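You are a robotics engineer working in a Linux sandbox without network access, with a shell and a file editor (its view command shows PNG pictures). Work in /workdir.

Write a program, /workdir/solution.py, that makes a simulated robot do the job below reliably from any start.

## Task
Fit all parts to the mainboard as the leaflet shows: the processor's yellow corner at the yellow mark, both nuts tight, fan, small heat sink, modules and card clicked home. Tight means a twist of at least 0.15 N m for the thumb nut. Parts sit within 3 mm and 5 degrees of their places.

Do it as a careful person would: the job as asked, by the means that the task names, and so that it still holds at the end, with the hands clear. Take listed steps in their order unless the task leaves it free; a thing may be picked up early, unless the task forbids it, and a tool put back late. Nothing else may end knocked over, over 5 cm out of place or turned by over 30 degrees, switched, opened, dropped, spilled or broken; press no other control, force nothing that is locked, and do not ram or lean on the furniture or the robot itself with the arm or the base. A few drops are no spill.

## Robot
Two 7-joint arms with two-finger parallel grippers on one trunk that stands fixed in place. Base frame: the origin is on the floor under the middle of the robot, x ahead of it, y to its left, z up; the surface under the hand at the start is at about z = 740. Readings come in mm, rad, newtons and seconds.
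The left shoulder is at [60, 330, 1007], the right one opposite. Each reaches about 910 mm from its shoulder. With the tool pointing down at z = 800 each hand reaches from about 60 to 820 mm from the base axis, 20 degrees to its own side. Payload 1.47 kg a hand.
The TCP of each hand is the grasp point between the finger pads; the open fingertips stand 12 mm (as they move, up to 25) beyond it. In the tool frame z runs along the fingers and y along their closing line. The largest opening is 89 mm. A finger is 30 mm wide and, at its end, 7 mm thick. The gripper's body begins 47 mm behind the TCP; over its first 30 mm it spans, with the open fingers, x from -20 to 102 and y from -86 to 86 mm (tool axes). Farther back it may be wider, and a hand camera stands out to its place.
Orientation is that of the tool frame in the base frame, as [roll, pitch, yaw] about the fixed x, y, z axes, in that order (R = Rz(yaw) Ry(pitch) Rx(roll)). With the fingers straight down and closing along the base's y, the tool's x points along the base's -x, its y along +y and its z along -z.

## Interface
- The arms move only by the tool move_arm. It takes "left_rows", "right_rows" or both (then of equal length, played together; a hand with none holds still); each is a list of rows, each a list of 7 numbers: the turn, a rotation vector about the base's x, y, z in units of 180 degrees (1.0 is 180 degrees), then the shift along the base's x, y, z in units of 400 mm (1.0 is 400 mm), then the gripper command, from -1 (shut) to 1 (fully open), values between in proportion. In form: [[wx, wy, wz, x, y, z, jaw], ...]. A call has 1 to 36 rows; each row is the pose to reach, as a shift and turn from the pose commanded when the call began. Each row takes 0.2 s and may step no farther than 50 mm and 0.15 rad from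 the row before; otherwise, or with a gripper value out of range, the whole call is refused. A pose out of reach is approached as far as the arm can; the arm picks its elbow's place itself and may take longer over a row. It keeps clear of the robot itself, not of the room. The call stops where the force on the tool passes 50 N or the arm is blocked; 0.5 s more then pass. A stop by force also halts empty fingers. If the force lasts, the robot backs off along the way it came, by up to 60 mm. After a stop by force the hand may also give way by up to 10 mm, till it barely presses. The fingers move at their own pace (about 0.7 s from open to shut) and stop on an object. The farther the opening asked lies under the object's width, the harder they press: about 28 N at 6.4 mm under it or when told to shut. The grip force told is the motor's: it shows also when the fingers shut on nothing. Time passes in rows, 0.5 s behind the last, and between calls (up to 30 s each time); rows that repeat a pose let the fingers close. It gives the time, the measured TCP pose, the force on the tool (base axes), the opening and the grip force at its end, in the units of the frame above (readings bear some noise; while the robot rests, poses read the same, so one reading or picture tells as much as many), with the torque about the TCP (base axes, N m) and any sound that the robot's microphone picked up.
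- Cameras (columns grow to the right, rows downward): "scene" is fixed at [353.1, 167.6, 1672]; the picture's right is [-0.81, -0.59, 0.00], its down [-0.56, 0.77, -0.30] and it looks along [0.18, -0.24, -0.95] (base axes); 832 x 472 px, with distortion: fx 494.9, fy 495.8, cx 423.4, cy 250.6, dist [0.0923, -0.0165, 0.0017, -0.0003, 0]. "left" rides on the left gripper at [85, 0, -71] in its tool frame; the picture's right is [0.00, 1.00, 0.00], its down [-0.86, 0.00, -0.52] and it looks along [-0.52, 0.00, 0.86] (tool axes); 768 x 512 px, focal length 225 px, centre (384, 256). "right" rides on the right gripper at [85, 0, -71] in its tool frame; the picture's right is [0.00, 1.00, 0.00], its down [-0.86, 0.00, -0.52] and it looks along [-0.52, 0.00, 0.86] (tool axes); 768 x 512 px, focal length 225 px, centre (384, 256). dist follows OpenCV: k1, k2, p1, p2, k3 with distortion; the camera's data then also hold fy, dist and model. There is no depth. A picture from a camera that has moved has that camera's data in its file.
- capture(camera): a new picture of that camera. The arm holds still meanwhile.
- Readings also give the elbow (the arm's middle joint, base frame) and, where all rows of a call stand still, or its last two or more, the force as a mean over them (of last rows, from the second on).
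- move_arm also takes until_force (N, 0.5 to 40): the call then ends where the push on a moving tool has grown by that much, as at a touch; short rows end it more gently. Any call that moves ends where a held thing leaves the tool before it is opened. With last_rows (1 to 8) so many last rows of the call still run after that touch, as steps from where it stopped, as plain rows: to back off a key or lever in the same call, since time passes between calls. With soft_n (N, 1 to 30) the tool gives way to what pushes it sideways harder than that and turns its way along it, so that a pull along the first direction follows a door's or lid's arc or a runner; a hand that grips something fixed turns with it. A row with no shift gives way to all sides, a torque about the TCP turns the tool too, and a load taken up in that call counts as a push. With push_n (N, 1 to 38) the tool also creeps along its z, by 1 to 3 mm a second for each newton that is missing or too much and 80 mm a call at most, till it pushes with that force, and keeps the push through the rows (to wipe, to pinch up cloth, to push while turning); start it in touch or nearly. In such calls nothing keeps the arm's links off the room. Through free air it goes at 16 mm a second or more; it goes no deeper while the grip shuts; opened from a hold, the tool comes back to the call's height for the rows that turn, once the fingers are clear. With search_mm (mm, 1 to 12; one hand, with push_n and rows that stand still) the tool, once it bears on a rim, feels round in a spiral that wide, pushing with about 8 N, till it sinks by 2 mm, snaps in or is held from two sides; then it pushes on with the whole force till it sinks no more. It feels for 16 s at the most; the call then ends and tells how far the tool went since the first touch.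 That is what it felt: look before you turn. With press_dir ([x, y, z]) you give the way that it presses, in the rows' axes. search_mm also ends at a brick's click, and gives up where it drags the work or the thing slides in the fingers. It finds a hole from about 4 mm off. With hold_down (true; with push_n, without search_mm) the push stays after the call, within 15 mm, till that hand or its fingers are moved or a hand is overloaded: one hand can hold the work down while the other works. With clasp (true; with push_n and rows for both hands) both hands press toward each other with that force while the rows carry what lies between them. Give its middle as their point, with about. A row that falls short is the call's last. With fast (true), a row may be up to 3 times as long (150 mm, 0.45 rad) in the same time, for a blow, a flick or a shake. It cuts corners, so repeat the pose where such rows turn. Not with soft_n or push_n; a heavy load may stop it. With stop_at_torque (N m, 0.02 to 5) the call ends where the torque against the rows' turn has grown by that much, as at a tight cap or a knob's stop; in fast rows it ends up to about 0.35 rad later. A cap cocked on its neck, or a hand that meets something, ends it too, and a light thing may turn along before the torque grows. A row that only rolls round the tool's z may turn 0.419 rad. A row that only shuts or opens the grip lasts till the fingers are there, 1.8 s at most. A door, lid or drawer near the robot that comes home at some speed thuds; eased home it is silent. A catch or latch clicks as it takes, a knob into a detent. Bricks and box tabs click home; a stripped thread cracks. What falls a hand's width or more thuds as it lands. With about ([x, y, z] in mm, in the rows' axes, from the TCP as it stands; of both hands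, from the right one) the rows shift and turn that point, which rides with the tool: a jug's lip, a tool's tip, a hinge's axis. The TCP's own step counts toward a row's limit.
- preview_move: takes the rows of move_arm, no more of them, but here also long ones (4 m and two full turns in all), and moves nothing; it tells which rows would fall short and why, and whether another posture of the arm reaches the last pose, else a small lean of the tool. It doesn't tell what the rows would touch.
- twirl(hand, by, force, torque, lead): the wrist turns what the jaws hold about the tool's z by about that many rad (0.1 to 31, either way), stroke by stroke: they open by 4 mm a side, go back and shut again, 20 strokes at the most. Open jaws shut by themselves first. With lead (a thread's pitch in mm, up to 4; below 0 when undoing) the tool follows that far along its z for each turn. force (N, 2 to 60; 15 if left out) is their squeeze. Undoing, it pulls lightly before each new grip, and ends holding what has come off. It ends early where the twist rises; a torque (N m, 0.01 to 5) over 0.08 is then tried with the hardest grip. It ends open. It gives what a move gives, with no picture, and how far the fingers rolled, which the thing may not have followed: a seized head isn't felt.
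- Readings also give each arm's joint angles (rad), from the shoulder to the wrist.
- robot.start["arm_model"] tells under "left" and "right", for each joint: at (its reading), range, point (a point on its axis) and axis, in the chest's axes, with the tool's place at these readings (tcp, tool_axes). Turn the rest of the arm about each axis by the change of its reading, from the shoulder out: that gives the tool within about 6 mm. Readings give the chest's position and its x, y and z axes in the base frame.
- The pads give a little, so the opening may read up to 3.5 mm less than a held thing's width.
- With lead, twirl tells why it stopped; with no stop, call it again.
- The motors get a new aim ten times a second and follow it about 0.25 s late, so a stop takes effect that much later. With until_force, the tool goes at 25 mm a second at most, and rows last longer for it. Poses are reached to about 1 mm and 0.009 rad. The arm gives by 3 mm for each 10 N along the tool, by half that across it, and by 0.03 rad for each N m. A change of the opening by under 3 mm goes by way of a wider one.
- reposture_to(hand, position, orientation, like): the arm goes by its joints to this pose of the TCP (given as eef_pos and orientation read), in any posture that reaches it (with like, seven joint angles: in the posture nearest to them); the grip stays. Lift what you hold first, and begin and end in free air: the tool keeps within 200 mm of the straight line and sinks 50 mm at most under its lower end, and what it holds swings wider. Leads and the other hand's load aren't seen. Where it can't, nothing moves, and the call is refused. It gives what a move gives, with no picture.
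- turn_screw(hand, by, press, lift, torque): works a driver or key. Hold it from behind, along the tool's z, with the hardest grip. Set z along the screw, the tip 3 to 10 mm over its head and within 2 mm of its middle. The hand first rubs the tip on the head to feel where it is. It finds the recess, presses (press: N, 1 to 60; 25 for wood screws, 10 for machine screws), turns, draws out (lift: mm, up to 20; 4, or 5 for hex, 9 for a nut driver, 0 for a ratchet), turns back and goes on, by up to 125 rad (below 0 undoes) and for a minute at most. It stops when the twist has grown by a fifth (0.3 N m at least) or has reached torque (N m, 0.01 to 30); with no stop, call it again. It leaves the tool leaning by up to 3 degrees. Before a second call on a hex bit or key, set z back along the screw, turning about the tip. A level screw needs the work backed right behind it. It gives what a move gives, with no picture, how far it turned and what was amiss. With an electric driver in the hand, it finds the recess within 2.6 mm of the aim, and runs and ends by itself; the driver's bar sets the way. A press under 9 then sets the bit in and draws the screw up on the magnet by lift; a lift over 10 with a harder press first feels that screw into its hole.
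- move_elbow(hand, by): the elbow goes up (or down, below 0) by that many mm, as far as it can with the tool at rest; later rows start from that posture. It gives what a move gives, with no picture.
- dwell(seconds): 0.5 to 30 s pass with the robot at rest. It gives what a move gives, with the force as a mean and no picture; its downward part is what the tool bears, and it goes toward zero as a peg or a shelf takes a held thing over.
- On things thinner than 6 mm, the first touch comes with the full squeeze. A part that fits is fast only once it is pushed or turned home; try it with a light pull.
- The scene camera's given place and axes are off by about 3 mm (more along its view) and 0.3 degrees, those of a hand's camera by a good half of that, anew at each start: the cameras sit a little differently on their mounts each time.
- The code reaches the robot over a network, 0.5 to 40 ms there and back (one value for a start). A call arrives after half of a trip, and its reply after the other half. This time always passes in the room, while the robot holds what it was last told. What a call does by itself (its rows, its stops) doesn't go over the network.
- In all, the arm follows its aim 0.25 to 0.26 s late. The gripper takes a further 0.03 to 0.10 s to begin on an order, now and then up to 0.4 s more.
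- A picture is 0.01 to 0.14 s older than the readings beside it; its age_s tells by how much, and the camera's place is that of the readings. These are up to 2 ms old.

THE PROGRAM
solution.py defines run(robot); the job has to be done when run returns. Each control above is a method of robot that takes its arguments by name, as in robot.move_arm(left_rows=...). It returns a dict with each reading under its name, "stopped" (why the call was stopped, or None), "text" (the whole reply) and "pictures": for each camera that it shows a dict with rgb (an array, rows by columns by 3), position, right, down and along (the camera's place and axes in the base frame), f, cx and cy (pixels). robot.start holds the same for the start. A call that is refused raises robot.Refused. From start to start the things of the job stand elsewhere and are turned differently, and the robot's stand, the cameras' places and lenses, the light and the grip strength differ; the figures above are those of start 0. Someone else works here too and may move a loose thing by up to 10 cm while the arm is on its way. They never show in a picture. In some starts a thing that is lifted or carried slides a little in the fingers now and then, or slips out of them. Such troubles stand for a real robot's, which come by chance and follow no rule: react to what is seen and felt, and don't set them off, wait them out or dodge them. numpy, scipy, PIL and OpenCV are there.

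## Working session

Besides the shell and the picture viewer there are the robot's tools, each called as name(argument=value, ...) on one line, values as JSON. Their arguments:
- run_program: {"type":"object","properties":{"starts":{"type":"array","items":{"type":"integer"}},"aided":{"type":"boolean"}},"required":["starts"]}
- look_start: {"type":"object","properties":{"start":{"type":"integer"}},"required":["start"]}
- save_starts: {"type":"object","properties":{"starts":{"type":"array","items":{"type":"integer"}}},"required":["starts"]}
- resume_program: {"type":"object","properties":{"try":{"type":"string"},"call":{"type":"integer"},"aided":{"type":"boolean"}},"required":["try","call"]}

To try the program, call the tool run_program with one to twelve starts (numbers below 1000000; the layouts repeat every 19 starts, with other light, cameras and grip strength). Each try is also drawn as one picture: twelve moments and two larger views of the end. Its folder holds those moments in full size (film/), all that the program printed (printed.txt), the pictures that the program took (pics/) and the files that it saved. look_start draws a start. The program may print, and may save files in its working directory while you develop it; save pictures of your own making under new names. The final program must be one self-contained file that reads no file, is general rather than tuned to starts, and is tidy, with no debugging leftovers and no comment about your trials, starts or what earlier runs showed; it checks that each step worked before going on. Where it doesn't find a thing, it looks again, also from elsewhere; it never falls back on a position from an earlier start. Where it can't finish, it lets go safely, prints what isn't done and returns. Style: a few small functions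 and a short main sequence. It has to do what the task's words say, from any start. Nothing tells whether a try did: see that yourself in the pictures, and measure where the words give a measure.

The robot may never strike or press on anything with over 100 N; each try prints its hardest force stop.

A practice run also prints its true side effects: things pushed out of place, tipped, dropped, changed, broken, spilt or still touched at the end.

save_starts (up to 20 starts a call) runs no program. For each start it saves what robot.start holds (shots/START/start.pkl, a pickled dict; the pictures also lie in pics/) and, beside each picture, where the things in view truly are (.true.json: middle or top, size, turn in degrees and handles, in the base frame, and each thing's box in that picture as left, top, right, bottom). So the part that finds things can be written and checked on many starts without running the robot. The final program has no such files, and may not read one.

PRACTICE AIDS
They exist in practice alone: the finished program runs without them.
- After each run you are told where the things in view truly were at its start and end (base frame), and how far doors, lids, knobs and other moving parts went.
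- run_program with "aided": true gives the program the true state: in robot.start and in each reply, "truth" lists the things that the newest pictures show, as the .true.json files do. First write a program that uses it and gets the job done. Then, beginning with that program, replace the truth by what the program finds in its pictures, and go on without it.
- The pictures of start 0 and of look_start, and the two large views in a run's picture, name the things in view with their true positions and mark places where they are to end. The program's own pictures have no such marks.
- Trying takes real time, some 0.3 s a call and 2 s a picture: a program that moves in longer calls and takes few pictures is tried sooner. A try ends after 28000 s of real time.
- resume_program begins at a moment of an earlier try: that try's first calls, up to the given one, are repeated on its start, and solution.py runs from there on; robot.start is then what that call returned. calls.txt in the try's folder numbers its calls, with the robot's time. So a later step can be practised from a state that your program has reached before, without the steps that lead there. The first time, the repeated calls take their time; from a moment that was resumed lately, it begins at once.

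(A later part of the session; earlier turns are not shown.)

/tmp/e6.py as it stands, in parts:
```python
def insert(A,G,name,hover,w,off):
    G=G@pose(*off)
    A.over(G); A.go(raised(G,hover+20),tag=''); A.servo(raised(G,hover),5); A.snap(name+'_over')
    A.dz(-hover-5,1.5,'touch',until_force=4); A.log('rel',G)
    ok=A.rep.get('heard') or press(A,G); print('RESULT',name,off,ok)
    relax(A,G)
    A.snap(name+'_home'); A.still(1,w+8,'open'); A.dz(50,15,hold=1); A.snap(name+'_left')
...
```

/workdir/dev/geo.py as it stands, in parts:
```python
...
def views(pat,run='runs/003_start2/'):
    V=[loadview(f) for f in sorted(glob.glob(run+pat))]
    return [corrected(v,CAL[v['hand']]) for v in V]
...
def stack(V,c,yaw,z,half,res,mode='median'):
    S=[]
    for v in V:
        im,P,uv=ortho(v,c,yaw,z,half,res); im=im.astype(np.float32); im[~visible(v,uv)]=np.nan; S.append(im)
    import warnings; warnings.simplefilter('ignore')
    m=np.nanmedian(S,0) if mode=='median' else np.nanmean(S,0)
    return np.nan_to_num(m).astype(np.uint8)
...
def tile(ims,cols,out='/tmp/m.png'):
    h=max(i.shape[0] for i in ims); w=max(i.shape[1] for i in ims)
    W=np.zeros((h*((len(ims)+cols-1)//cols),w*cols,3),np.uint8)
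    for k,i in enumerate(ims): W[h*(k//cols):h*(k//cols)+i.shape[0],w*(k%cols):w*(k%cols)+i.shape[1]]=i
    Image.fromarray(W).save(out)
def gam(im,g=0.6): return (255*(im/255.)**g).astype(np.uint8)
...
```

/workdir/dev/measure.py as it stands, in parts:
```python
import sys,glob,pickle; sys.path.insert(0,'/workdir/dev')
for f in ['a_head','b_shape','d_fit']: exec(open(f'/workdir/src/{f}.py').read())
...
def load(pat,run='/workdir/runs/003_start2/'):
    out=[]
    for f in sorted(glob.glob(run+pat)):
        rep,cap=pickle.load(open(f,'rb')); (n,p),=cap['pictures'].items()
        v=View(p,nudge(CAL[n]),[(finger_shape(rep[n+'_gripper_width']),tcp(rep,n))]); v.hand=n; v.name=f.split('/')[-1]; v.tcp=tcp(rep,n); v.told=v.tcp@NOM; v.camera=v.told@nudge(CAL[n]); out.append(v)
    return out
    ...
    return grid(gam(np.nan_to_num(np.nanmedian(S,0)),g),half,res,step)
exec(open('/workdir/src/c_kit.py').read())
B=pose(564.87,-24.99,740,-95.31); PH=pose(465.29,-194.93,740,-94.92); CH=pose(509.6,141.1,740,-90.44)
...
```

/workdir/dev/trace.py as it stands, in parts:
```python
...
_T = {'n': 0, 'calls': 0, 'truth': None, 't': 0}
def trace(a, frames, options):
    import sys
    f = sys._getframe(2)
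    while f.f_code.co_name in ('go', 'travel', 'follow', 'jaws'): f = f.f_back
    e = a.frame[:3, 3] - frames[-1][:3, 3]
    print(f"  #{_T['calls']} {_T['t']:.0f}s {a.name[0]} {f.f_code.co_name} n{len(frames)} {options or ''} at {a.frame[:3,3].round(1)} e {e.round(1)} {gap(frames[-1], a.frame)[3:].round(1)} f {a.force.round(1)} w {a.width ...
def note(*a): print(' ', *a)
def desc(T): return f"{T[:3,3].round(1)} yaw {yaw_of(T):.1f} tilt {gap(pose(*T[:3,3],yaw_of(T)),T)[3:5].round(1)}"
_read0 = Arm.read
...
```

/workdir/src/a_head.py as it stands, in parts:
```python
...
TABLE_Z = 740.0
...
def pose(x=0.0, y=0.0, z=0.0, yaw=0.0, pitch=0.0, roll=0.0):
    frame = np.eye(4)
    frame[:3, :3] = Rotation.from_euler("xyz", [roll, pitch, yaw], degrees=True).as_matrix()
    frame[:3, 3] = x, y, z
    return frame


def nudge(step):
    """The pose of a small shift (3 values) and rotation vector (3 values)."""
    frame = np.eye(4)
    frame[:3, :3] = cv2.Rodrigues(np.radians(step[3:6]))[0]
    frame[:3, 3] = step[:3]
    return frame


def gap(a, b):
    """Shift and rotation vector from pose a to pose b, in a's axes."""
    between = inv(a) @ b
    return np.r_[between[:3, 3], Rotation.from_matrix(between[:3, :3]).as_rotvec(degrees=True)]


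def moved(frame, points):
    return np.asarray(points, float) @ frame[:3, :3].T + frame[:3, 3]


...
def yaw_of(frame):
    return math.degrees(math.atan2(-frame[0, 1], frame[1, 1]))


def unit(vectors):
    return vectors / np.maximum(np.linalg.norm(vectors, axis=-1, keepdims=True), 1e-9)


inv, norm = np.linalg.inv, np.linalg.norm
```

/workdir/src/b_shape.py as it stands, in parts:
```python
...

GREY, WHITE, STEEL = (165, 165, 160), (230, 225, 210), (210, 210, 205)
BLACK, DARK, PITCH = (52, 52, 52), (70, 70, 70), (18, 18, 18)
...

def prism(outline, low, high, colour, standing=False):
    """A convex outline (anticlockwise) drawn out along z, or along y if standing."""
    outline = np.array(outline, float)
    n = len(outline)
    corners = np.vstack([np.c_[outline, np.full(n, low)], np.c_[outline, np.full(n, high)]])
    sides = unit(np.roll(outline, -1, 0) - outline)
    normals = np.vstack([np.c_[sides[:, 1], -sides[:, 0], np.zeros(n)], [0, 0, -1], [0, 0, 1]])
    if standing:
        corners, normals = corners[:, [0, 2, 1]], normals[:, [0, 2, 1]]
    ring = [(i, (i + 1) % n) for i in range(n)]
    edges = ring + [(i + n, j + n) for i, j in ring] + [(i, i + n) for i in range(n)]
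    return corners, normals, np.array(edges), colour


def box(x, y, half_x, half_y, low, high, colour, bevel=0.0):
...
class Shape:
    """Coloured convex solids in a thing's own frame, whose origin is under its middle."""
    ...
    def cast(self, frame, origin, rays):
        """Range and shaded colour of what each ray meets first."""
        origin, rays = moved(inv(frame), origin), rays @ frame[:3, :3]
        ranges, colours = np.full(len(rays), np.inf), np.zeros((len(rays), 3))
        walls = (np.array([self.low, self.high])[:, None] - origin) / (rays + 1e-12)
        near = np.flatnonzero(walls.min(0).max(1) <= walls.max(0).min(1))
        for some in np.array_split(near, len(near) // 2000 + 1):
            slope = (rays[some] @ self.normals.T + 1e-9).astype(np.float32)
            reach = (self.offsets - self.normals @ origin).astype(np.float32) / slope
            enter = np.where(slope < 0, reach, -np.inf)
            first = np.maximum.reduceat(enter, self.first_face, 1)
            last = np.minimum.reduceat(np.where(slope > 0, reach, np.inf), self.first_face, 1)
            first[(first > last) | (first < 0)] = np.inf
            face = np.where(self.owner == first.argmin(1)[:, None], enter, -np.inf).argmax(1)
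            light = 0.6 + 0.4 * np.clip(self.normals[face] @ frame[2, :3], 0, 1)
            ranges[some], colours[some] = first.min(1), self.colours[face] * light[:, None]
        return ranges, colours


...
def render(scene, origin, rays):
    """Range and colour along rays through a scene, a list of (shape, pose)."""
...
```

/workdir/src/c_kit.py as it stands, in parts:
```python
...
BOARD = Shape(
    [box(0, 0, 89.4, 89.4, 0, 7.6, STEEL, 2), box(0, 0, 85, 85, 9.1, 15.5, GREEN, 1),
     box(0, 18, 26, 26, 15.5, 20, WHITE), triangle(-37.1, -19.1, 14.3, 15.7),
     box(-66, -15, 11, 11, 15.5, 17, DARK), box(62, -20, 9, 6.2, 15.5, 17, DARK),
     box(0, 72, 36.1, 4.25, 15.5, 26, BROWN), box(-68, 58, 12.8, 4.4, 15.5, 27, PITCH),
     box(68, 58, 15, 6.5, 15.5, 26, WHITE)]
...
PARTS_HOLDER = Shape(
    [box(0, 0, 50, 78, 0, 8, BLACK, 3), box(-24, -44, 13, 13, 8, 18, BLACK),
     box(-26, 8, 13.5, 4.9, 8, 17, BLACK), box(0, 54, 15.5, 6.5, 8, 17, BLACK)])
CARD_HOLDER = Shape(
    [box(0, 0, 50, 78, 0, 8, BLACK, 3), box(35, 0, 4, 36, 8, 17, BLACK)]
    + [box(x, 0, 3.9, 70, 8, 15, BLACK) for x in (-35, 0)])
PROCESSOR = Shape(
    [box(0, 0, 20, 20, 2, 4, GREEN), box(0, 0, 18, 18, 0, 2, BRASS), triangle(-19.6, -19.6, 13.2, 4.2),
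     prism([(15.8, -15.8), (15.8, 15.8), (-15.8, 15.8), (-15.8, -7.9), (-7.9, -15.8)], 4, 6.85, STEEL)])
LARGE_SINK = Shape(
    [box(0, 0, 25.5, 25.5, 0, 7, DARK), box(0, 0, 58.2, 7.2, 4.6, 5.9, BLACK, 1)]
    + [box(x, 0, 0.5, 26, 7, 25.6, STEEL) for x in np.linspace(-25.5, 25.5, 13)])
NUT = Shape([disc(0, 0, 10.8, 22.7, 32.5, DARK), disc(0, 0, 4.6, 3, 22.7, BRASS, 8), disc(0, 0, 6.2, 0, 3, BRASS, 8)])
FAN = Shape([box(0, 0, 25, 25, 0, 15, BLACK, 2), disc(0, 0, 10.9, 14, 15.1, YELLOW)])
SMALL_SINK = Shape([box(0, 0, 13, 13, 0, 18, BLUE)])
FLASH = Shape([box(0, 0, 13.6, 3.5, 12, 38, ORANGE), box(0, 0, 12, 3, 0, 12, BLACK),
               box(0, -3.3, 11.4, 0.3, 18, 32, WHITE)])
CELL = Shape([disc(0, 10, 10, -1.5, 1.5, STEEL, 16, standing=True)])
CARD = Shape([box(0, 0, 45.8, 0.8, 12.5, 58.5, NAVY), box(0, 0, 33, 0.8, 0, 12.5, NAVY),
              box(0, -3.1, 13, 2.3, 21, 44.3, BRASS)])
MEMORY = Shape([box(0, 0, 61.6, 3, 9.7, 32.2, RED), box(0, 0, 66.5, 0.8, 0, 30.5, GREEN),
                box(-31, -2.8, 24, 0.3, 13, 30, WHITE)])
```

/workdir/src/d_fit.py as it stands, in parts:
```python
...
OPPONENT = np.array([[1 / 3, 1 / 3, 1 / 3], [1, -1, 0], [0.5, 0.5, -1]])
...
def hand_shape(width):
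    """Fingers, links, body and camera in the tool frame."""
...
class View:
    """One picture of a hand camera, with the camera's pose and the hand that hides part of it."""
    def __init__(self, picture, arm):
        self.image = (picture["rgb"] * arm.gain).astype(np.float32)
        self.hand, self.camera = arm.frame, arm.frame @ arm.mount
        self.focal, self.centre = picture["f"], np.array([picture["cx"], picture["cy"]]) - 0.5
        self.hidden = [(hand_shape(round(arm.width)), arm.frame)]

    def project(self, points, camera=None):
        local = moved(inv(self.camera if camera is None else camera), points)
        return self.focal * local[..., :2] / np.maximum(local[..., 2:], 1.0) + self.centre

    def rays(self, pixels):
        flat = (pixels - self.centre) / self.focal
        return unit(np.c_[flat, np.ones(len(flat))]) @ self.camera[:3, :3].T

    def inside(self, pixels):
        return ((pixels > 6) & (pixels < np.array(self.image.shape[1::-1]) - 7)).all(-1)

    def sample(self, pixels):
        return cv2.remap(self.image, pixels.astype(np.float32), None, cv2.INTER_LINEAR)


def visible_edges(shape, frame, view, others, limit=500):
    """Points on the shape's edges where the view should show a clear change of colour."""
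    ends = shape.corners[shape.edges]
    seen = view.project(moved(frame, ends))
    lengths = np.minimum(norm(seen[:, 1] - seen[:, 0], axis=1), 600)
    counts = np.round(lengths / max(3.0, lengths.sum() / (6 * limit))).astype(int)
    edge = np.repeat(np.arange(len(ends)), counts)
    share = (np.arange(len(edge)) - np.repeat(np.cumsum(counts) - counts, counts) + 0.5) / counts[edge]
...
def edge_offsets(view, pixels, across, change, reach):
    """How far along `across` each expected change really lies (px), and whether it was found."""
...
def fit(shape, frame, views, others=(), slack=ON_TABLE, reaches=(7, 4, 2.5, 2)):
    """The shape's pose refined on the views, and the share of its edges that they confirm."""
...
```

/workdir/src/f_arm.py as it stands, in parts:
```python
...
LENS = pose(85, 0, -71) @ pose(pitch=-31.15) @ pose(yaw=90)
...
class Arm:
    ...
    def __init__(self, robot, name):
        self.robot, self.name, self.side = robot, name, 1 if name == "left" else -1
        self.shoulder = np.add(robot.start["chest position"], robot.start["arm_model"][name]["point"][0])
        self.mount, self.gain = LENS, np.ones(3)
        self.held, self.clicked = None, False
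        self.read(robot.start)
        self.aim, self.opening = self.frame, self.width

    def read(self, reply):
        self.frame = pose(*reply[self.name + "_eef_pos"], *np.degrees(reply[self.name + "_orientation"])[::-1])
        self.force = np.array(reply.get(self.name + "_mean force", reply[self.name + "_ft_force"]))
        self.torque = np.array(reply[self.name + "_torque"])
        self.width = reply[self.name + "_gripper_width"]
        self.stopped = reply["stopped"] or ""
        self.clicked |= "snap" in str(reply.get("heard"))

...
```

```bash
cd /workdir; python3 - <<'E'
s=open('/workdir/src/f_arm.py').read()
s=s.replace("self.aim, self.opening = self.frame, self.width","self.aim, self.opening = self.frame, min(self.width, 89.0)")
open('/workdir/src/f_arm.py','w').write(s)
s=open('/workdir/dev/trace.py').read()
s=s.replace("def trace(a,","_LOG = open('log.txt', 'a', buffering=1)\ndef note(*a): print(' ', *a, file=_LOG)\ndef trace(a,").replace("def note(*a): print(' ', *a)\n","").replace('    print(f"  #','    note(f"#')
open('/workdir/dev/trace.py','w').write(s)
E
cat > src/e_search.py <<'E'


TABLE_AREA = np.array([[330.0, -440.0], [920.0, 440.0]])


def tones(colours):
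    """Colours as brightness and hue, scaled so that 1 is a clear difference."""
    parts = colours @ OPPONENT.T.astype(np.float32)
    level = parts[..., :1] + 30
    return np.concatenate([2 * np.log(level), 3.5 * parts[..., 1:] / level], -1)


def match(a, b):
    return 1 / (1 + np.square(a - b).sum(-1)) ** 2


def rarity(colours):
    """Weights that sum to 1 and let a small patch of colour count beside a large one."""
    _, group, counts = np.unique(np.round(colours / colours.sum(1)[:, None] * 50 + np.log(colours)),
                                 axis=0, return_inverse=True, return_counts=True)
    weights = (counts[group] + 2.0) ** -0.5
    return weights / weights.sum()


def grid_over(area, step):
    return np.stack(np.meshgrid(*(np.arange(a, b, step) for a, b in area.T), indexing="ij"), -1)


def lifted(points, height):
    return np.concatenate([points, np.full((*points.shape[:-1], 1), height)], -1)


def table_gain(view):
    """The factors that bring the bare table in a picture to its plain grey."""
    colours, seen = view.colours(lifted(grid_over(np.array([[420, -220], [780, 220]]), 6), TABLE_Z))
    colours = colours[seen & (np.ptp(colours, axis=-1) < 0.25 * colours.mean(-1))]
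    bright = np.argsort(colours.sum(1))[len(colours) // 2:len(colours) * 9 // 10]
    return GREY / np.median(colours[bright], 0)


def candidates(group, views, area, period=360, count=4, step=3.0):
    """The poses on the table where a group of shapes, seen from above, best matches the views."""
    corners = np.vstack([moved(frame, shape.corners) for shape, frame in group])[:, :2]
    extent = np.array([corners.min(0) - 7, corners.max(0) + 7])
    spots = grid_over(extent, math.sqrt(np.ptp(extent, axis=0).prod() / 600)).reshape(-1, 2)
    ranges, colours = render(group, np.array([0, 0, 1e4]), unit(lifted(spots, -1e4)))
    heights = np.round(np.maximum(1e4 - ranges, 0) / 4) * 4
    kinds, kind = np.unique(np.c_[heights, colours], axis=0, return_inverse=True)
    grid, pad = grid_over(area, step), int(norm(spots, axis=1).max() / step) + 2
    fields = []
    for height in np.unique(heights):
        pictured, seen = zip(*(view.colours(lifted(grid, TABLE_Z + height)) for view in views))
        pictured, seen = tones(np.array(pictured)), np.array(seen)
        for colour in kinds[kinds[:, 0] == height, 1:]:
            field = ((match(pictured, tones(colour)) * seen).sum(0) + 0.1) / (seen.sum(0) + 0.5)
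            fields.append(np.pad(field.astype(np.float32), pad))
    yaws, weights = np.arange(0, period, min(10, 200 // pad)), rarity(colours).tolist()
    scores = np.zeros((len(yaws), *grid.shape[:2]), np.float32)
    for score, yaw in zip(scores, yaws):
        cells = np.round(spots @ pose(yaw=yaw)[:2, :2].T / step).astype(int) + pad
        for (i, j), k, weight in zip(cells, kind, weights):
            score += weight * fields[k][i:i + grid.shape[0], j:j + grid.shape[1]]
    found = []
    for _ in range(count):
        turn, i, j = np.unravel_index(scores.argmax(), scores.shape)
        found.append(pose(*grid[i, j], TABLE_Z, yaws[turn]))
        alike = abs((yaws - yaws[turn] + period / 2) % period - period / 2) < 50
        scores[alike[:, None, None] & (norm(grid - grid[i, j], axis=-1) < 20)] = 0
    return found


def likeness(shape, frame, views, others=()):
    """How well the colours in the views agree with the shape, where it should be in sight."""
    total = worth = 0.0
    for view in views:
        corners = view.project(moved(frame, shape.corners))
        extent = np.clip([corners.min(0), corners.max(0) + 1], 0, view.image.shape[1::-1])
        pixels = grid_over(extent, max(1, math.sqrt(np.ptp(extent, axis=0).prod() / 1500))).reshape(-1, 2)
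        eye, rays = view.camera[:3, 3], view.rays(pixels)
        ranges, colours = shape.cast(frame, eye, rays)
        front = view.inside(pixels) & (ranges < render(list(others) + view.hidden, eye, rays)[0])
        if front.sum() > 10:
            agree = match(tones(view.sample(pixels[None, front])[0]), tones(colours[front]))
            total, worth = total + front.sum() * agree @ rarity(colours[front]), worth + front.sum()
    return total / (worth + 10)
E
python3 - <<'E'
s=open('/workdir/src/d_fit.py').read()
s=s.replace('''        self.hidden = [(hand_shape(round(arm.width)), arm.frame)]
''','''        self.hidden = [(hand_shape(round(arm.width)), arm.frame)]

    @functools.cached_property
    def clear(self):
        """For each block of 4 x 4 pixels, whether the hand leaves it free."""
        pixels = grid_over(np.array([(2, 2), self.image.shape[1::-1]]), 4)
        ranges = render(self.hidden, self.camera[:3, 3], self.rays(pixels.reshape(-1, 2)))[0]
        return np.isinf(ranges).reshape(pixels.shape[:2])
''')
s=s.replace('''cv2.INTER_LINEAR)

''','''cv2.INTER_LINEAR)

    def colours(self, points):
        """The colours at a table of points in the room, and which of the points are in sight."""
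        pixels = self.project(points)
        seen = self.inside(pixels)
        seen[seen] = self.clear[tuple(pixels[seen].T.astype(int) // 4)]
        return self.sample(pixels), seen

''',1)
open('/workdir/src/d_fit.py','w').write(s)
E
cat > dev/off.py <<'E'
import sys,glob,pickle,time,types; sys.path.insert(0,'/workdir/dev')
for _f in sorted(glob.glob('/workdir/src/[a-z]_*.py')): exec(compile(open(_f).read(),_f,'exec'))
from PIL import Image
from geo import tile,gam
np.set_printoptions(precision=2,suppress=True,linewidth=190)
def note(*a): print(' ',*a)
def desc(T): return f"{T[:3,3].round(1)} yaw {yaw_of(T):.1f} tilt {gap(pose(*T[:3,3],yaw_of(T)),T)[3:5].round(1)}"
def loadv(f,gain=None,mount=None):
    d=pickle.load(open(f,'rb')); p=dict(rgb=cv2.imdecode(d['jpg'],1),f=d['f'],cx=d['cx'],cy=d['cy'])
    a=types.SimpleNamespace(frame=d['frame'],mount=d['mount'] if mount is None else mount,gain=d['gain'] if gain is None else gain,width=d['width'],name=d['name'])
    v=View(p,a); v.d=d; v.arm=a; v.truth=d['truth']; return v
LAY=pickle.load(open('/workdir/dev/layouts.pkl','rb'))
def true_pose(start,name,k=0,z=740):
    c,y=LAY[start%19][name][k]; return pose(c[0],c[1],z,y)
def overlay(shape,frame,v,others=(),size=400,pad=14):
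    pts,ac,ch,_=visible_edges(shape,frame,v,list(others))
    px=v.project(moved(frame,shape.corners)); lo=np.clip(px.min(0)-pad,0,[767,511]); hi=np.clip(px.max(0)+pad,0,[767,511])
    s=size/max(max(hi-lo),20); M=np.array([[s,0,-lo[0]*s],[0,s,-lo[1]*s]])
    im=gam(np.clip(cv2.warpAffine(v.image,M,(size,size),flags=cv2.INTER_CUBIC),0,255),0.7)
    if len(pts):
        p=v.project(moved(frame,pts)); off,good=edge_offsets(v,p,ac,ch,2)
        for q,o,g in zip((p-lo)*s,off,good): cv2.circle(im,tuple(int(round(a)) for a in q),1,(0,255,255) if g and abs(o)<1 else (255,0,255),-1)
    return im
def shot(v,s=1,g=0.8): return cv2.resize(gam(np.clip(v.image,0,255),g),None,fx=s,fy=s,interpolation=cv2.INTER_AREA)
E
cat > /tmp/s1.py <<'E'
exec(open('/workdir/dev/off.py').read())
I=np.eye(4)
G={'mainboard':([(BOARD,I)],360),'parts holder':([(PARTS_HOLDER,I),(PROCESSOR,pose(-24,-44,18)),(FLASH,pose(0,54,8)),(NUT,pose(30,-52,8)),(NUT,pose(30,-6,8))],360),
'card holder':([(CARD_HOLDER,I),(MEMORY,pose(-35,0,8,90)),(MEMORY,pose(0,0,8,90)),(CARD,pose(35,0,8,90,0,2))],360),'large heat sink':([(LARGE_SINK,I)],180),'processor fan':([(FAN,I)],90),'small heat sink':([(SMALL_SINK,I)],90)}
for st in map(int,sys.argv[1:]):
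    V=[]
    for a,b in ((1,2),(6,7)):
        g=table_gain(loadv(f'runs/009_start{st}/v{a:03d}.pkl')); g2=table_gain(loadv(f'runs/009_start{st}/v{b:03d}.pkl'))
        V+=[loadv(f'runs/009_start{st}/v{k:03d}.pkl',g) for k in (a,b)]
    print('start',st,g,g2)
    for n,(grp,per) in G.items():
        t=time.time(); C=candidates(grp,V,TABLE_AREA,per); t1=time.time()-t; T=true_pose(st,n); out=''
        for c in C[:3]:
            f,s=fit(grp[0][0],c,V,[(a,c@b) for a,b in grp[1:]]); l=np.mean([likeness(a,f@b,V) for a,b in grp]); e=gap(T,f)
            out+=f" | {norm(e[:2]):4.0f} {(yaw_of(f)-yaw_of(T)+per/2)%per-per/2:4.0f} s{s:.2f} l{l:.2f}"
        print(f"{n:16s} {t1:.1f} {time.time()-t-t1:.1f}",out)
E
OMP_NUM_THREADS=1 python3 /tmp/s1.py 0 17 9
```

```text
start 0 [1.1  1.06 1.08] [1.21 1.17 1.18]
mainboard        3.8 2.6  |    1    0 s0.58 l0.33 |  223   72 s0.02 l0.21 |  295 -103 s0.05 l0.21
parts holder     2.9 1.2  |    2    0 s0.67 l0.43 |   46 -180 s0.40 l0.33 |   40   90 s0.34 l0.34
card holder      2.8 1.1  |  394 -160 s0.65 l0.20 |  387 -160 s0.32 l0.19 |  395   20 s0.63 l0.17
large heat sink  1.2 1.6  |  206  -65 s0.01 l0.49 |  223  -35 s0.01 l0.48 |  188  -84 s0.00 l0.47
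processor fan    0.5 0.4  |  404   29 s0.29 l0.59 |    1   -0 s0.62 l0.55 |  398  -20 s0.07 l0.47
small heat sink  0.5 0.4  |   59   26 s0.00 l0.01 |   52   26 s0.00 l0.01 |   56   26 s0.00 l0.01
start 17 [1.37 1.28 1.17] [1.35 1.27 1.16]
mainboard        3.8 2.5  |    1    0 s0.63 l0.35 |  147   11 s0.05 l0.24 |  188   -9 s0.04 l0.22
parts holder     2.6 0.8  |    2    0 s0.68 l0.53 |   45 -180 s0.34 l0.33 |   38   90 s0.41 l0.35
card holder      3.0 1.2  |  368    6 s0.74 l0.16 |  368 -174 s0.66 l0.19 |  367 -174 s0.22 l0.18
large heat sink  1.2 1.6  |  330   75 s0.00 l0.45 |  365  -10 s0.00 l0.49 |  355   81 s0.00 l0.44
processor fan    0.5 0.4  |  358  -21 s0.36 l0.57 |  382  -20 s0.30 l0.57 |    2    0 s0.57 l0.60
small heat sink  0.4 0.3  |  333  -21 s0.00 l0.01 |  315   19 s0.00 l0.01 |  316   19 s0.00 l0.01
start 9 [1.15 1.11 1.09] [1.09 1.06 1.05]
mainboard        4.2 2.6  |    1    0 s0.61 l0.33 |  246   24 s0.06 l0.24 |  246   15 s0.04 l0.25
parts holder     2.6 1.2  |    1    0 s0.93 l0.51 |   49  180 s0.51 l0.33 |   40   90 s0.44 l0.32
card holder      2.6 0.9  |  420   -6 s0.86 l0.16 |  420  174 s0.89 l0.19 |  419  174 s0.39 l0.18
large heat sink  1.0 1.2  |    1   -0 s0.84 l0.59 |  287   81 s0.00 l0.47 |  292   53 s0.00 l0.44
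processor fan    0.4 0.4  |  420  -19 s0.26 l0.56 |    3    0 s0.83 l0.61 |  435  -19 s0.24 l0.59
small heat sink  0.5 0.3  |  315   12 s0.00 l0.01 |  356  -18 s0.00 l0.01 |  341    2 s0.00 l0.01
```

```bash
cd /workdir; cat > /tmp/s2.py <<'E'
exec(open('/workdir/dev/off.py').read())
import collections
I=np.eye(4)
G={'mainboard':([(BOARD,I)],360),'parts holder':([(PARTS_HOLDER,I),(PROCESSOR,pose(-24,-44,18)),(FLASH,pose(0,54,8)),(NUT,pose(30,-52,8)),(NUT,pose(30,-6,8)),(CELL,pose(-26,8,8))],360),
'card holder':([(CARD_HOLDER,I),(MEMORY,pose(-35,0,8,90,0,2)),(MEMORY,pose(0,0,8,90,0,2)),(CARD,pose(35,0,8,90,0,2))],360),'large heat sink':([(LARGE_SINK,I)],180),'processor fan':([(FAN,I)],90),'small heat sink':([(SMALL_SINK,I)],90)}
names={id(v):k for k,v in globals().items() if isinstance(v,Shape)}
S=collections.defaultdict(list); ims=[]
for st in (0,1,3,4,6,9,13,15,17):
    V=[]
    for ks in ((1,2,3,4,5),(6,7,8,9,10)):
        g=np.mean([table_gain(loadv(f'runs/009_start{st}/v{k:03d}.pkl')) for k in ks[:2]],0)
        V+=[loadv(f'runs/009_start{st}/v{k:03d}.pkl',g) for k in ks]
    if st in (0,17): ims+=[shot(V[k],0.62,1) for k in (0,1,5,6)]
    sc=[]
    for n,(grp,per) in G.items():
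        if n not in LAY[st]: continue
        T=true_pose(st,n); T,s=fit(grp[0][0],T,V[::2],[(a,T@b) for a,b in grp[1:]],reaches=(3,2)); sc+=[(a,T@b) for a,b in grp]
    for v in V:
        px=grid_over(np.array([[8,8],[760,330]]),3).reshape(-1,2).astype(float); rays=v.rays(px); eye=v.camera[:3,3]
        R,C=render(sc+v.hidden,eye,rays); col=cv2.remap(v.image,px.astype(np.float32).reshape(-1,108,2),None,cv2.INTER_LINEAR).reshape(-1,3)
        for a,f in sc:
            r,c=a.cast(f,eye,rays); m=np.isfinite(r)&(r<=R+1e-3)
            for u in np.unique(c[m].round(),axis=0): S[names[id(a)],tuple(u.astype(int).tolist())].append(col[m&(c.round()==u).all(1)])
for k in sorted(S):
    x=np.vstack(S[k])
    if len(x)>150: print(k,len(x),np.median(x,0).round(),np.percentile(x.mean(1),[15,85]).round())
tile(ims,4)
E
OMP_NUM_THREADS=1 python3 /tmp/s2.py
```

```text
('BOARD', (11, 11, 11)) 9131 [18. 29. 21.] [ 7. 55.]
('BOARD', (18, 18, 18)) 25548 [37. 40. 38.] [13. 66.]
('BOARD', (21, 63, 30)) 1211 [102. 110.  98.] [ 71. 179.]
('BOARD', (35, 105, 50)) 204597 [62. 96. 66.] [ 49. 128.]
('BOARD', (42, 42, 42)) 313 [47. 65. 50.] [36. 94.]
('BOARD', (70, 70, 70)) 7425 [58. 59. 57.] [46. 73.]
('BOARD', (81, 42, 24)) 2910 [40. 34. 17.] [24. 54.]
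('BOARD', (102, 75, 24)) 1076 [35. 58. 27.] [21. 87.]
('BOARD', (126, 126, 123)) 2355 [107. 106.  96.] [ 70. 162.]
('BOARD', (135, 70, 40)) 7244 [89. 60. 42.] [ 32. 100.]
('BOARD', (138, 135, 126)) 4649 [143. 139. 120.] [ 65. 210.]
('BOARD', (170, 125, 40)) 491 [105. 103.  66.] [ 44. 155.]
('BOARD', (210, 210, 205)) 15987 [157. 158. 150.] [ 96. 248.]
('BOARD', (230, 225, 210)) 32606 [210. 201. 178.] [135. 230.]
('BOARD', (235, 185, 50)) 1085 [214. 178.  62.] [ 95. 174.]
('CARD', (15, 30, 69)) 12030 [28. 34. 53.] [24. 60.]
('CARD', (15, 31, 71)) 1391 [19. 28. 54.] [24. 43.]
('CARD', (25, 50, 115)) 1560 [43. 47. 69.] [ 21. 108.]
('CARD', (102, 75, 24)) 2296 [50. 36. 17.] [17. 55.]
('CARD', (170, 125, 40)) 1033 [49. 39. 26.] [22. 68.]
('CARD_HOLDER', (31, 31, 31)) 11444 [17. 14. 14.] [ 8. 39.]
('CARD_HOLDER', (52, 52, 52)) 56317 [35. 32. 32.] [18. 54.]
('CELL', (126, 126, 123)) 485 [34. 34. 34.] [21. 90.]
('FAN', (31, 31, 31)) 4556 [28. 28. 28.] [19. 63.]
('FAN', (52, 52, 52)) 12233 [38. 37. 35.] [11. 58.]
('FAN', (235, 185, 50)) 2206 [249. 198.  43.] [142. 176.]
('FLASH', (132, 66, 21)) 1345 [103.  58.  34.] [ 46. 110.]
('FLASH', (220, 110, 35)) 673 [235. 129.  68.] [ 86. 184.]
('LARGE_SINK', (31, 31, 31)) 208 [36. 36. 35.] [22. 70.]
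('LARGE_SINK', (42, 42, 42)) 1544 [85. 85. 83.] [ 65. 109.]
('LARGE_SINK', (52, 52, 52)) 2776 [46. 46. 45.] [32. 84.]
('LARGE_SINK', (70, 70, 70)) 939 [77. 76. 73.] [ 57. 121.]
('LARGE_SINK', (126, 126, 123)) 12494 [88. 88. 85.] [ 48. 137.]
('LARGE_SINK', (210, 210, 205)) 2834 [122. 120. 115.] [ 61. 174.]
('MEMORY', (21, 63, 30)) 1332 [33. 27. 17.] [12. 76.]
('MEMORY', (35, 105, 50)) 179 [94. 85. 69.] [ 27. 159.]
('MEMORY', (129, 30, 27)) 13286 [60.  8.  6.] [17. 61.]
('MEMORY', (132, 31, 28)) 921 [68. 22. 21.] [27. 57.]
('MEMORY', (138, 135, 126)) 4471 [65. 44. 42.] [27. 74.]
('MEMORY', (215, 50, 45)) 10726 [165.  54.  48.] [ 41. 143.]
('NUT', (42, 42, 42)) 1115 [23. 21. 20.] [13. 53.]
('NUT', (70, 70, 70)) 2093 [60. 59. 58.] [42. 73.]
('NUT', (102, 75, 24)) 1052 [41. 32. 12.] [18. 51.]
('NUT', (170, 125, 40)) 214 [45. 39. 25.] [21. 62.]
('PARTS_HOLDER', (31, 31, 31)) 6490 [26. 26. 27.] [10. 60.]
('PARTS_HOLDER', (52, 52, 52)) 51479 [54. 53. 53.] [40. 63.]
('PROCESSOR', (21, 63, 30)) 558 [55. 79. 50.] [10. 91.]
('PROCESSOR', (35, 105, 50)) 2352 [68. 97. 69.] [ 51. 124.]
('PROCESSOR', (126, 126, 123)) 581 [ 83. 102.  79.] [ 52. 221.]
('PROCESSOR', (210, 210, 205)) 5279 [195. 191. 185.] [133. 256.]
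('PROCESSOR', (235, 185, 50)) 509 [218. 186.  54.] [ 81. 178.]
('SMALL_SINK', (30, 57, 114)) 3661 [28. 48. 90.] [37. 92.]
('SMALL_SINK', (50, 95, 190)) 5944 [35. 56. 99.] [ 31. 135.]
```

View /tmp/m.png

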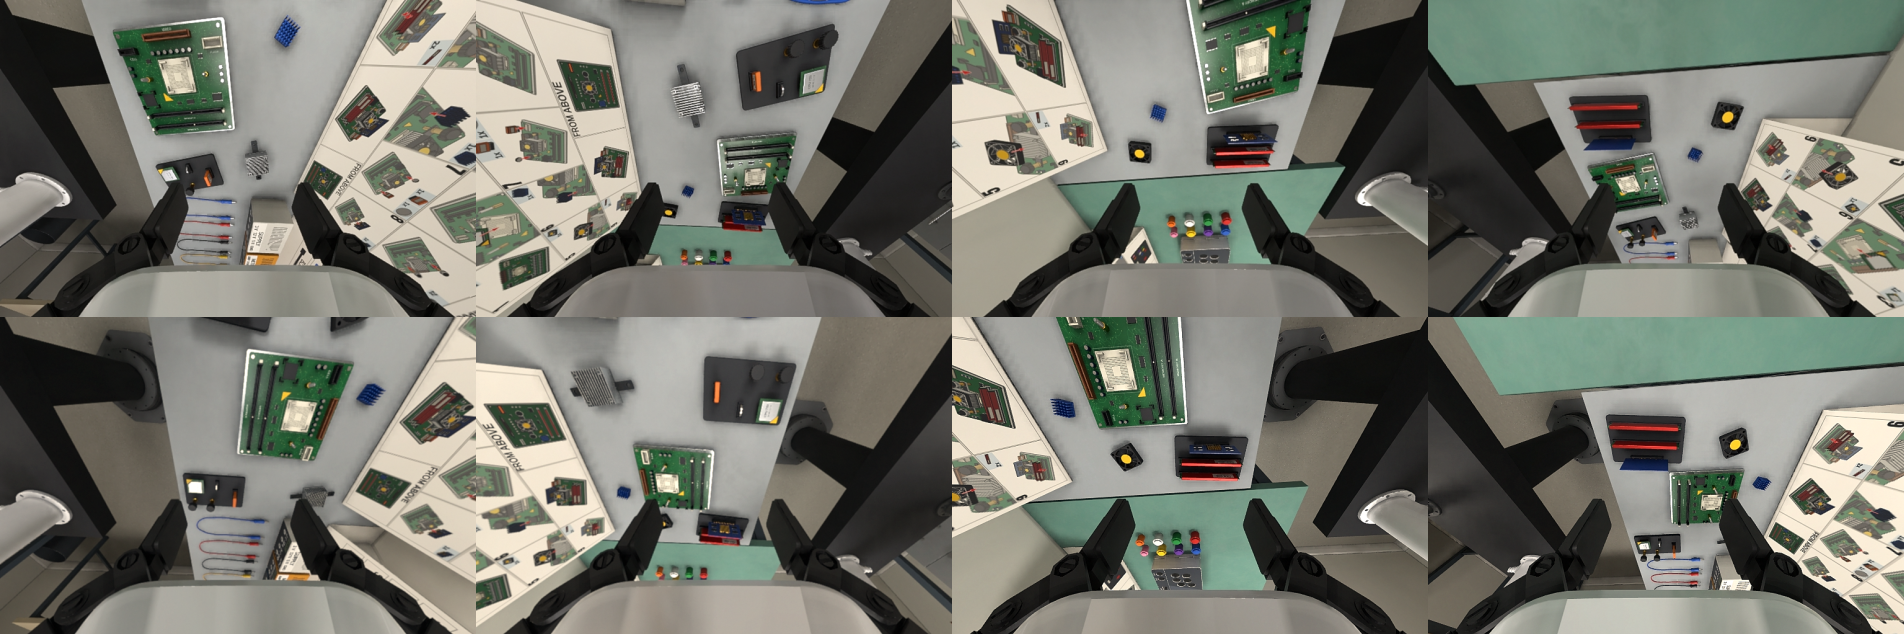

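```bash
cd /workdir; python3 - <<'E'
s=open('/workdir/src/b_shape.py').read()
a=s.index('GREY, WHITE'); b=s.index('def prism')
s=s[:a]+'''GREY, WHITE, STEEL, ALLOY = (165, 165, 160), (220, 212, 190), (205, 203, 197), (140, 138, 133)
DARK, BLACK, PITCH = (64, 64, 63), (48, 47, 47), (30, 32, 31)
GREEN, YELLOW, BRASS, BROWN = (52, 100, 58), (232, 188, 50), (120, 90, 36), (100, 62, 40)
RED, ORANGE, BLUE, NAVY = (175, 48, 42), (228, 122, 60), (42, 70, 132), (42, 58, 108)


'''+s[b:]
s=s.replace("light = 0.6 + 0.4 *","light = 0.55 + 0.45 *")
open('/workdir/src/b_shape.py','w').write(s)
s=open('/workdir/src/c_kit.py').read()
s=s.replace("7, 25.6, STEEL)","7, 25.6, ALLOY)")
open('/workdir/src/c_kit.py','w').write(s)
s=open('/workdir/src/e_search.py').read()
s=s.replace('''    level = parts[..., :1] + 30
    return np.concatenate([2 * np.log(level), 3.5 * parts[..., 1:] / level], -1)''','''    level, hue = parts[..., :1] + 30, parts[..., 1:]
    return np.concatenate([2 * np.log(level), 5 * hue / (level + norm(hue, axis=-1, keepdims=True))], -1)''')
s=s.replace("return 1 / (1 + np.square(a - b).sum(-1)) ** 2","return np.exp(-0.7 * np.square(a - b).sum(-1))")
open('/workdir/src/e_search.py','w').write(s)
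E
OMP_NUM_THREADS=1 python3 /tmp/s1.py 0 17  > /tmp/o1 & OMP_NUM_THREADS=1 python3 /tmp/s1.py 9 4 >/tmp/o2; wait; cat /tmp/o1 /tmp/o2
```

```text
start 0 [1.1  1.06 1.08] [1.21 1.17 1.18]
mainboard        4.7 3.8  |    1    0 s0.60 l0.63 |   23    0 s0.34 l0.44 |   18  -84 s0.11 l0.38
parts holder     3.3 1.3  |    2    0 s0.68 l0.71 |   46 -180 s0.42 l0.43 |   15  149 s0.09 l0.50
card holder      3.4 1.1  |  394 -160 s0.62 l0.27 |  384 -160 s0.27 l0.26 |  395   20 s0.63 l0.24
large heat sink  1.2 1.1  |    2   -0 s0.57 l0.73 |   22    9 s0.28 l0.61 |   24  -63 s0.13 l0.57
processor fan    0.5 0.5  |    1   -0 s0.62 l0.70 |  404   29 s0.29 l0.63 |  398  -16 s0.08 l0.51
small heat sink  0.6 0.4  |    1   -1 s0.65 l0.60 |  385   20 s0.09 l0.07 |  461   24 s0.29 l0.27
start 17 [1.37 1.28 1.17] [1.35 1.27 1.16]
mainboard        4.6 2.6  |    1    0 s0.65 l0.65 |   17  -90 s0.15 l0.38 |   20   -0 s0.42 l0.47
parts holder     2.8 1.2  |    2    0 s0.68 l0.75 |   51 -156 s0.08 l0.41 |   25  -30 s0.10 l0.45
card holder      2.7 1.0  |  368    6 s0.69 l0.22 |  368 -174 s0.63 l0.26 |  367 -174 s0.22 l0.24
large heat sink  1.3 0.8  |    3   -0 s0.77 l0.79 |   21   13 s0.23 l0.60 |   20   23 s0.23 l0.61
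processor fan    0.4 0.4  |    2    0 s0.57 l0.73 |  358  -21 s0.36 l0.60 |  385  -20 s0.28 l0.58
small heat sink  0.5 0.3  |    1    4 s0.43 l0.57 |  361   17 s0.09 l0.08 |  365   13 s0.09 l0.06
start 9 [1.15 1.11 1.09] [1.09 1.06 1.05]
mainboard        4.8 4.0  |    1    0 s0.63 l0.63 |   20    0 s0.36 l0.45 |    9  -90 s0.24 l0.37
parts holder     3.3 1.2  |    1    0 s0.93 l0.74 |   41 -143 s0.08 l0.44 |   40  -62 s0.07 l0.42
card holder      3.3 1.3  |  420  174 s0.89 l0.26 |  420   -6 s0.86 l0.22 |    1    0 s0.83 l0.48
large heat sink  1.3 1.2  |    1   -0 s0.80 l0.74 |   20    5 s0.27 l0.58 |  102   22 s0.12 l0.59
processor fan    0.5 0.4  |    3    0 s0.83 l0.74 |  420  -19 s0.25 l0.60 |  435  -19 s0.24 l0.64
small heat sink  0.5 0.4  |    0   -0 s0.71 l0.59 |  302   14 s0.18 l0.19 |   20   19 s0.06 l0.22
start 4 [1.22 1.19 1.13] [1.18 1.15 1.09]
mainboard        4.3 3.5  |    1    0 s0.67 l0.66 |   20    1 s0.37 l0.49 |   19    0 s0.33 l0.49
parts holder     3.2 1.0  |    2   -1 s0.78 l0.72 |   52 -157 s0.10 l0.41 |   17  152 s0.11 l0.45
card holder      2.6 1.0  |  362 -178 s0.76 l0.25 |  362    2 s0.73 l0.23 |  364 -178 s0.40 l0.24
large heat sink  0.9 0.8  |    2   -0 s0.73 l0.73 |   21   23 s0.16 l0.56 |   24  -26 s0.21 l0.55
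processor fan    0.4 0.3  |    0   -0 s0.80 l0.72 |  333   23 s0.27 l0.61 |   98   22 s0.26 l0.52
small heat sink  0.3 0.2  |    0   -1 s0.62 l0.59 |  439  -32 s0.14 l0.18 |  510  -33 s0.30 l0.25
```

```bash
cd /workdir; python3 - <<'E'
s=open('/workdir/src/e_search.py').read()
s=s.replace('''    kinds, kind =''','''    exposed = (heights - heights[:, None] < 8 + 0.8 * norm(spots - spots[:, None], axis=-1)).all(1)
    spots, heights, colours = spots[exposed], heights[exposed], colours[exposed]
    kinds, kind =''')
s=s.replace("(norm(grid - grid[i, j], axis=-1) < 20)","(norm(grid - grid[i, j], axis=-1) < 10 + pad)")
open('/workdir/src/e_search.py','w').write(s)
E
OMP_NUM_THREADS=1 python3 /tmp/s1.py 0 17 1 3 6 > /tmp/o1 & OMP_NUM_THREADS=1 python3 /tmp/s1.py 9 4 13 15 >/tmp/o2; wait; cat /tmp/o1 /tmp/o2 | grep -v start | sort | cut -c1-10,25-100
```

```text
card holde  |    1    0 s0.83 l0.48 |   47    0 s0.38 l0.28 |  420  174 s0.84 l0.26
card holde  |    2    0 s0.64 l0.46 |  371 -177 s0.49 l0.26 |   46  175 s0.41 l0.16
card holde  |    3    0 s0.48 l0.49 |  417  167 s0.12 l0.25 |  419 -127 s0.12 l0.27
card holde  |    3   -0 s0.50 l0.49 |   94   39 s0.20 l0.15 |   38  178 s0.29 l0.20
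card holde  |    0   -0 s0.74 l0.51 |   39 -176 s0.38 l0.22 |   97   14 s0.13 l0.16
card holde  |    1   -1 s0.50 l0.46 |  368 -174 s0.67 l0.26 |  503  -81 s0.22 l0.19
card holde  |    1    1 s0.48 l0.49 |    1 -179 s0.43 l0.24 |  359  159 s0.46 l0.27
card holde  |    2   -0 s0.54 l0.54 |  407  156 s0.13 l0.22 |   33 -177 s0.38 l0.28
card holde  |    0    0 s0.84 l0.54 |   28 -180 s0.39 l0.23 |  392 -170 s0.17 l0.26
large heat  |    1   -0 s0.80 l0.74 |  108   17 s0.12 l0.61 |  119  -63 s0.21 l0.60
large heat  |    2   -0 s0.73 l0.73 |    6  -64 s0.15 l0.58 |    5   59 s0.18 l0.59
large heat  |    4   -0 s0.47 l0.73 |   28   66 s0.13 l0.55 |   33  -61 s0.12 l0.55
large heat  |    2    0 s0.74 l0.68 |  138  -32 s0.19 l0.60 |    4  -63 s0.23 l0.57
large heat  |    3   -0 s0.61 l0.79 |    7  -51 s0.21 l0.66 |   11   70 s0.31 l0.68
large heat  |   24   30 s0.13 l0.55 |   14   -0 s0.42 l0.68 |   27   61 s0.16 l0.59
large heat  |    3    0 s0.65 l0.78 |   38   51 s0.10 l0.49 |  193  -70 s0.15 l0.58
large heat  |    5    0 s0.57 l0.69 |    4  -61 s0.22 l0.59 |  153  -54 s0.19 l0.60
large heat  |    3   -0 s0.76 l0.79 |  221  -28 s0.23 l0.59 |  206  -85 s0.14 l0.61
mainboard   |    1   -0 s0.83 l0.65 |   29 -115 s0.09 l0.37 |   20   69 s0.12 l0.40
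mainboard   |    1    0 s0.60 l0.63 |   25  -93 s0.12 l0.38 |   14   76 s0.12 l0.38
mainboard   |    0   -0 s0.67 l0.64 |   22  -80 s0.12 l0.38 |   25 -129 s0.10 l0.35
mainboard   |    1    0 s0.67 l0.66 |    9  -90 s0.20 l0.36 |   31 -180 s0.23 l0.37
mainboard   |    1    0 s0.53 l0.61 |   21  -87 s0.12 l0.38 |   30 -174 s0.16 l0.36
mainboard   |    1    0 s0.65 l0.65 |   20  -88 s0.15 l0.39 |   20   74 s0.15 l0.41
mainboard   |    1    0 s0.62 l0.63 |   21  -79 s0.12 l0.38 |   29 -180 s0.23 l0.36
mainboard   |    1    0 s0.63 l0.63 |   23  -84 s0.14 l0.38 |   37 -179 s0.24 l0.39
mainboard   |    1    0 s0.78 l0.63 |   22  -86 s0.13 l0.36 |   17   90 s0.27 l0.36
parts hold  |    1    0 s0.93 l0.74 |   39  -90 s0.39 l0.40 |   36   52 s0.06 l0.46
parts hold  |    2    0 s0.68 l0.71 |   53 -152 s0.08 l0.46 |   69  -90 s0.22 l0.22
parts hold  |    4   -0 s0.46 l0.72 |   48 -137 s0.07 l0.49 |   11  145 s0.09 l0.49
parts hold  |    2   -1 s0.78 l0.72 |   49 -134 s0.07 l0.44 |    2  179 s0.70 l0.44
parts hold  |    2    0 s0.68 l0.75 |   40  -90 s0.37 l0.42 |   42 -156 s0.09 l0.48
parts hold  |    1   -0 s0.64 l0.74 |   40  -90 s0.34 l0.41 |   38 -143 s0.09 l0.48
parts hold  |    0    0 s0.86 l0.72 |   72  -90 s0.16 l0.32 |   51 -159 s0.09 l0.44
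parts hold  |    1   -0 s0.79 l0.74 |   34   47 s0.11 l0.47 |   40  -90 s0.27 l0.43
parts hold  |    2    0 s0.60 l0.69 |   56  -81 s0.09 l0.28 |   39  -90 s0.30 l0.40
processor   |    1   -0 s0.62 l0.70 |  434   29 s0.22 l0.67 |  467  -22 s0.07 l0.64
processor   |    2   -0 s0.77 l0.71 |  432   24 s0.27 l0.63 |  431   24 s0.36 l0.60
processor   |    3    0 s0.83 l0.74 |  435  -19 s0.24 l0.64 |  420  -19 s0.26 l0.60
processor   |    0   -0 s0.80 l0.72 |  346   23 s0.21 l0.64 |  389   -8 s0.07 l0.62
processor   |    1   -0 s0.76 l0.73 |  455    5 s0.25 l0.62 |  486   43 s0.08 l0.62
processor   |    0   -0 s0.83 l0.73 |  397   11 s0.18 l0.66 |  440  -20 s0.09 l0.65
processor   |    1    0 s0.75 l0.70 |  444  -36 s0.10 l0.63 |  432  -10 s0.22 l0.60
processor   |    2    0 s0.57 l0.73 |  382  -20 s0.30 l0.62 |  426  -37 s0.13 l0.59
processor   |    1    0 s0.88 l0.76 |  373   10 s0.09 l0.63 |  367   36 s0.26 l0.62
small heat  |    1   -1 s0.65 l0.60 |  467  -25 s0.29 l0.33 |  394  -24 s0.12 l0.12
small heat  |    0    0 s0.71 l0.59 |  376  -29 s0.31 l0.31 |  310  -42 s0.15 l0.28
small heat  |    1   -0 s0.68 l0.59 |  443  -40 s0.38 l0.31 |  367   19 s0.08 l0.09
small heat  |    0   -1 s0.61 l0.59 |  518    5 s0.28 l0.30 |  446   -2 s0.15 l0.25
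small heat  |    1    1 s0.76 l0.60 |  458   -1 s0.48 l0.30 |  383  -39 s0.10 l0.13
small heat  |  460  -28 s0.65 l0.81 |    0   -0 s0.82 l0.60 |  460  -28 s0.65 l0.82
small heat  |    0   -1 s0.81 l0.66 |  557   31 s0.40 l0.32 |  476    3 s0.12 l0.17
small heat  |    2    2 s0.43 l0.57 |  442  -34 s0.31 l0.37 |  371  -37 s0.20 l0.18
small heat  |    2   -1 s0.56 l0.60 |  448    9 s0.26 l0.31 |  389   -5 s0.12 l0.15
```

```bash
cd /workdir; cat >> dev/off.py <<'E'
CAL2={'right':np.array([1.082,-0.719,-0.312,0.016,-0.034,0.063]),'left':np.array([0.76,0.16,-0.346,0.072,-0.007,-0.008])}
def load2(pat,run='/workdir/runs/003_start2/'):
    out=[]
    for f in sorted(glob.glob(run+pat)):
        rep,cap=pickle.load(open(f,'rb')); (n,p),=cap['pictures'].items()
        T=pose(*rep[n+'_eef_pos'],*np.degrees(rep[n+'_orientation'])[::-1])
        a=types.SimpleNamespace(frame=T,mount=LENS@pose(roll=-0.07)@nudge(CAL2[n]),gain=np.array([1.02,1.04,1.08]),width=rep[n+'_gripper_width'],name=n)
        v=View(p,a); v.name=f.split('/')[-1]; v.truth=cap.get('truth'); out.append(v)
    return out
B2=pose(564.87,-24.99,740,-95.31); PH2=pose(465.29,-194.93,740,-94.92); CH2=pose(509.6,141.1,740,-90.44)
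E
cat > /tmp/s3.py <<'E'
exec(open('/workdir/dev/off.py').read())
T=pose(636.13,-232.64,740,-84.09)
base=[box(0, 0, 58.2, 7.2, 4.6, 5.9, BLACK, 1)]
S={'fins':LARGE_SINK,'solid':Shape(base+[box(0,0,26,26,0,25.6,(105,104,100))]),'2':Shape(base+[box(0,0,25.5,25.5,0,7,DARK),box(0,0,26,26,7,25.6,(120,118,114))]),
'3':Shape(base+[box(0,0,26,26,0,25.6,(125,123,118))])}
V=load2('hs_*')+load2('big_grip*','/workdir/runs/004_start2/'); rng=np.random.default_rng(0); ims=[]
for n,sh in S.items():
    E=[];SC=[]
    for v in V:
        for k in range(6):
            F,s=fit(sh,T@nudge(np.r_[rng.normal(0,3,2),0,0,0,rng.normal(0,2)]),[v]); E.append(gap(T,F)[[0,1,5]]); SC.append(s)
    E=np.array(E); print(n,'rms',np.sqrt((E**2).mean(0)),'med',np.median(abs(E),0),'bad',(abs(E[:,:2]).max(1)>1).mean().round(2),'score',np.percentile(SC,[5,50]),'like',likeness(sh,T,V).round(2))
    if n in('fins','solid'): ims+=[overlay(sh,T,v,size=310) for v in V[1:]]
tile(ims,6)
E
OMP_NUM_THREADS=1 python3 /tmp/s3.py
```

```text
fins rms [3.6  1.22 1.78] med [3.87 0.14 0.06] bad 0.69 score [0.39 0.8 ] like 0.67
solid rms [3.21 2.7  1.01] med [0.73 0.19 0.06] bad 0.55 score [0.32 0.54] like 0.61
2 rms [3.15 1.88 1.04] med [0.84 0.08 0.06] bad 0.5 score [0.33 0.58] like 0.6
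3 rms [2.04 2.85 1.57] med [0.88 0.85 0.09] bad 0.6 score [0.32 0.56] like 0.6
```

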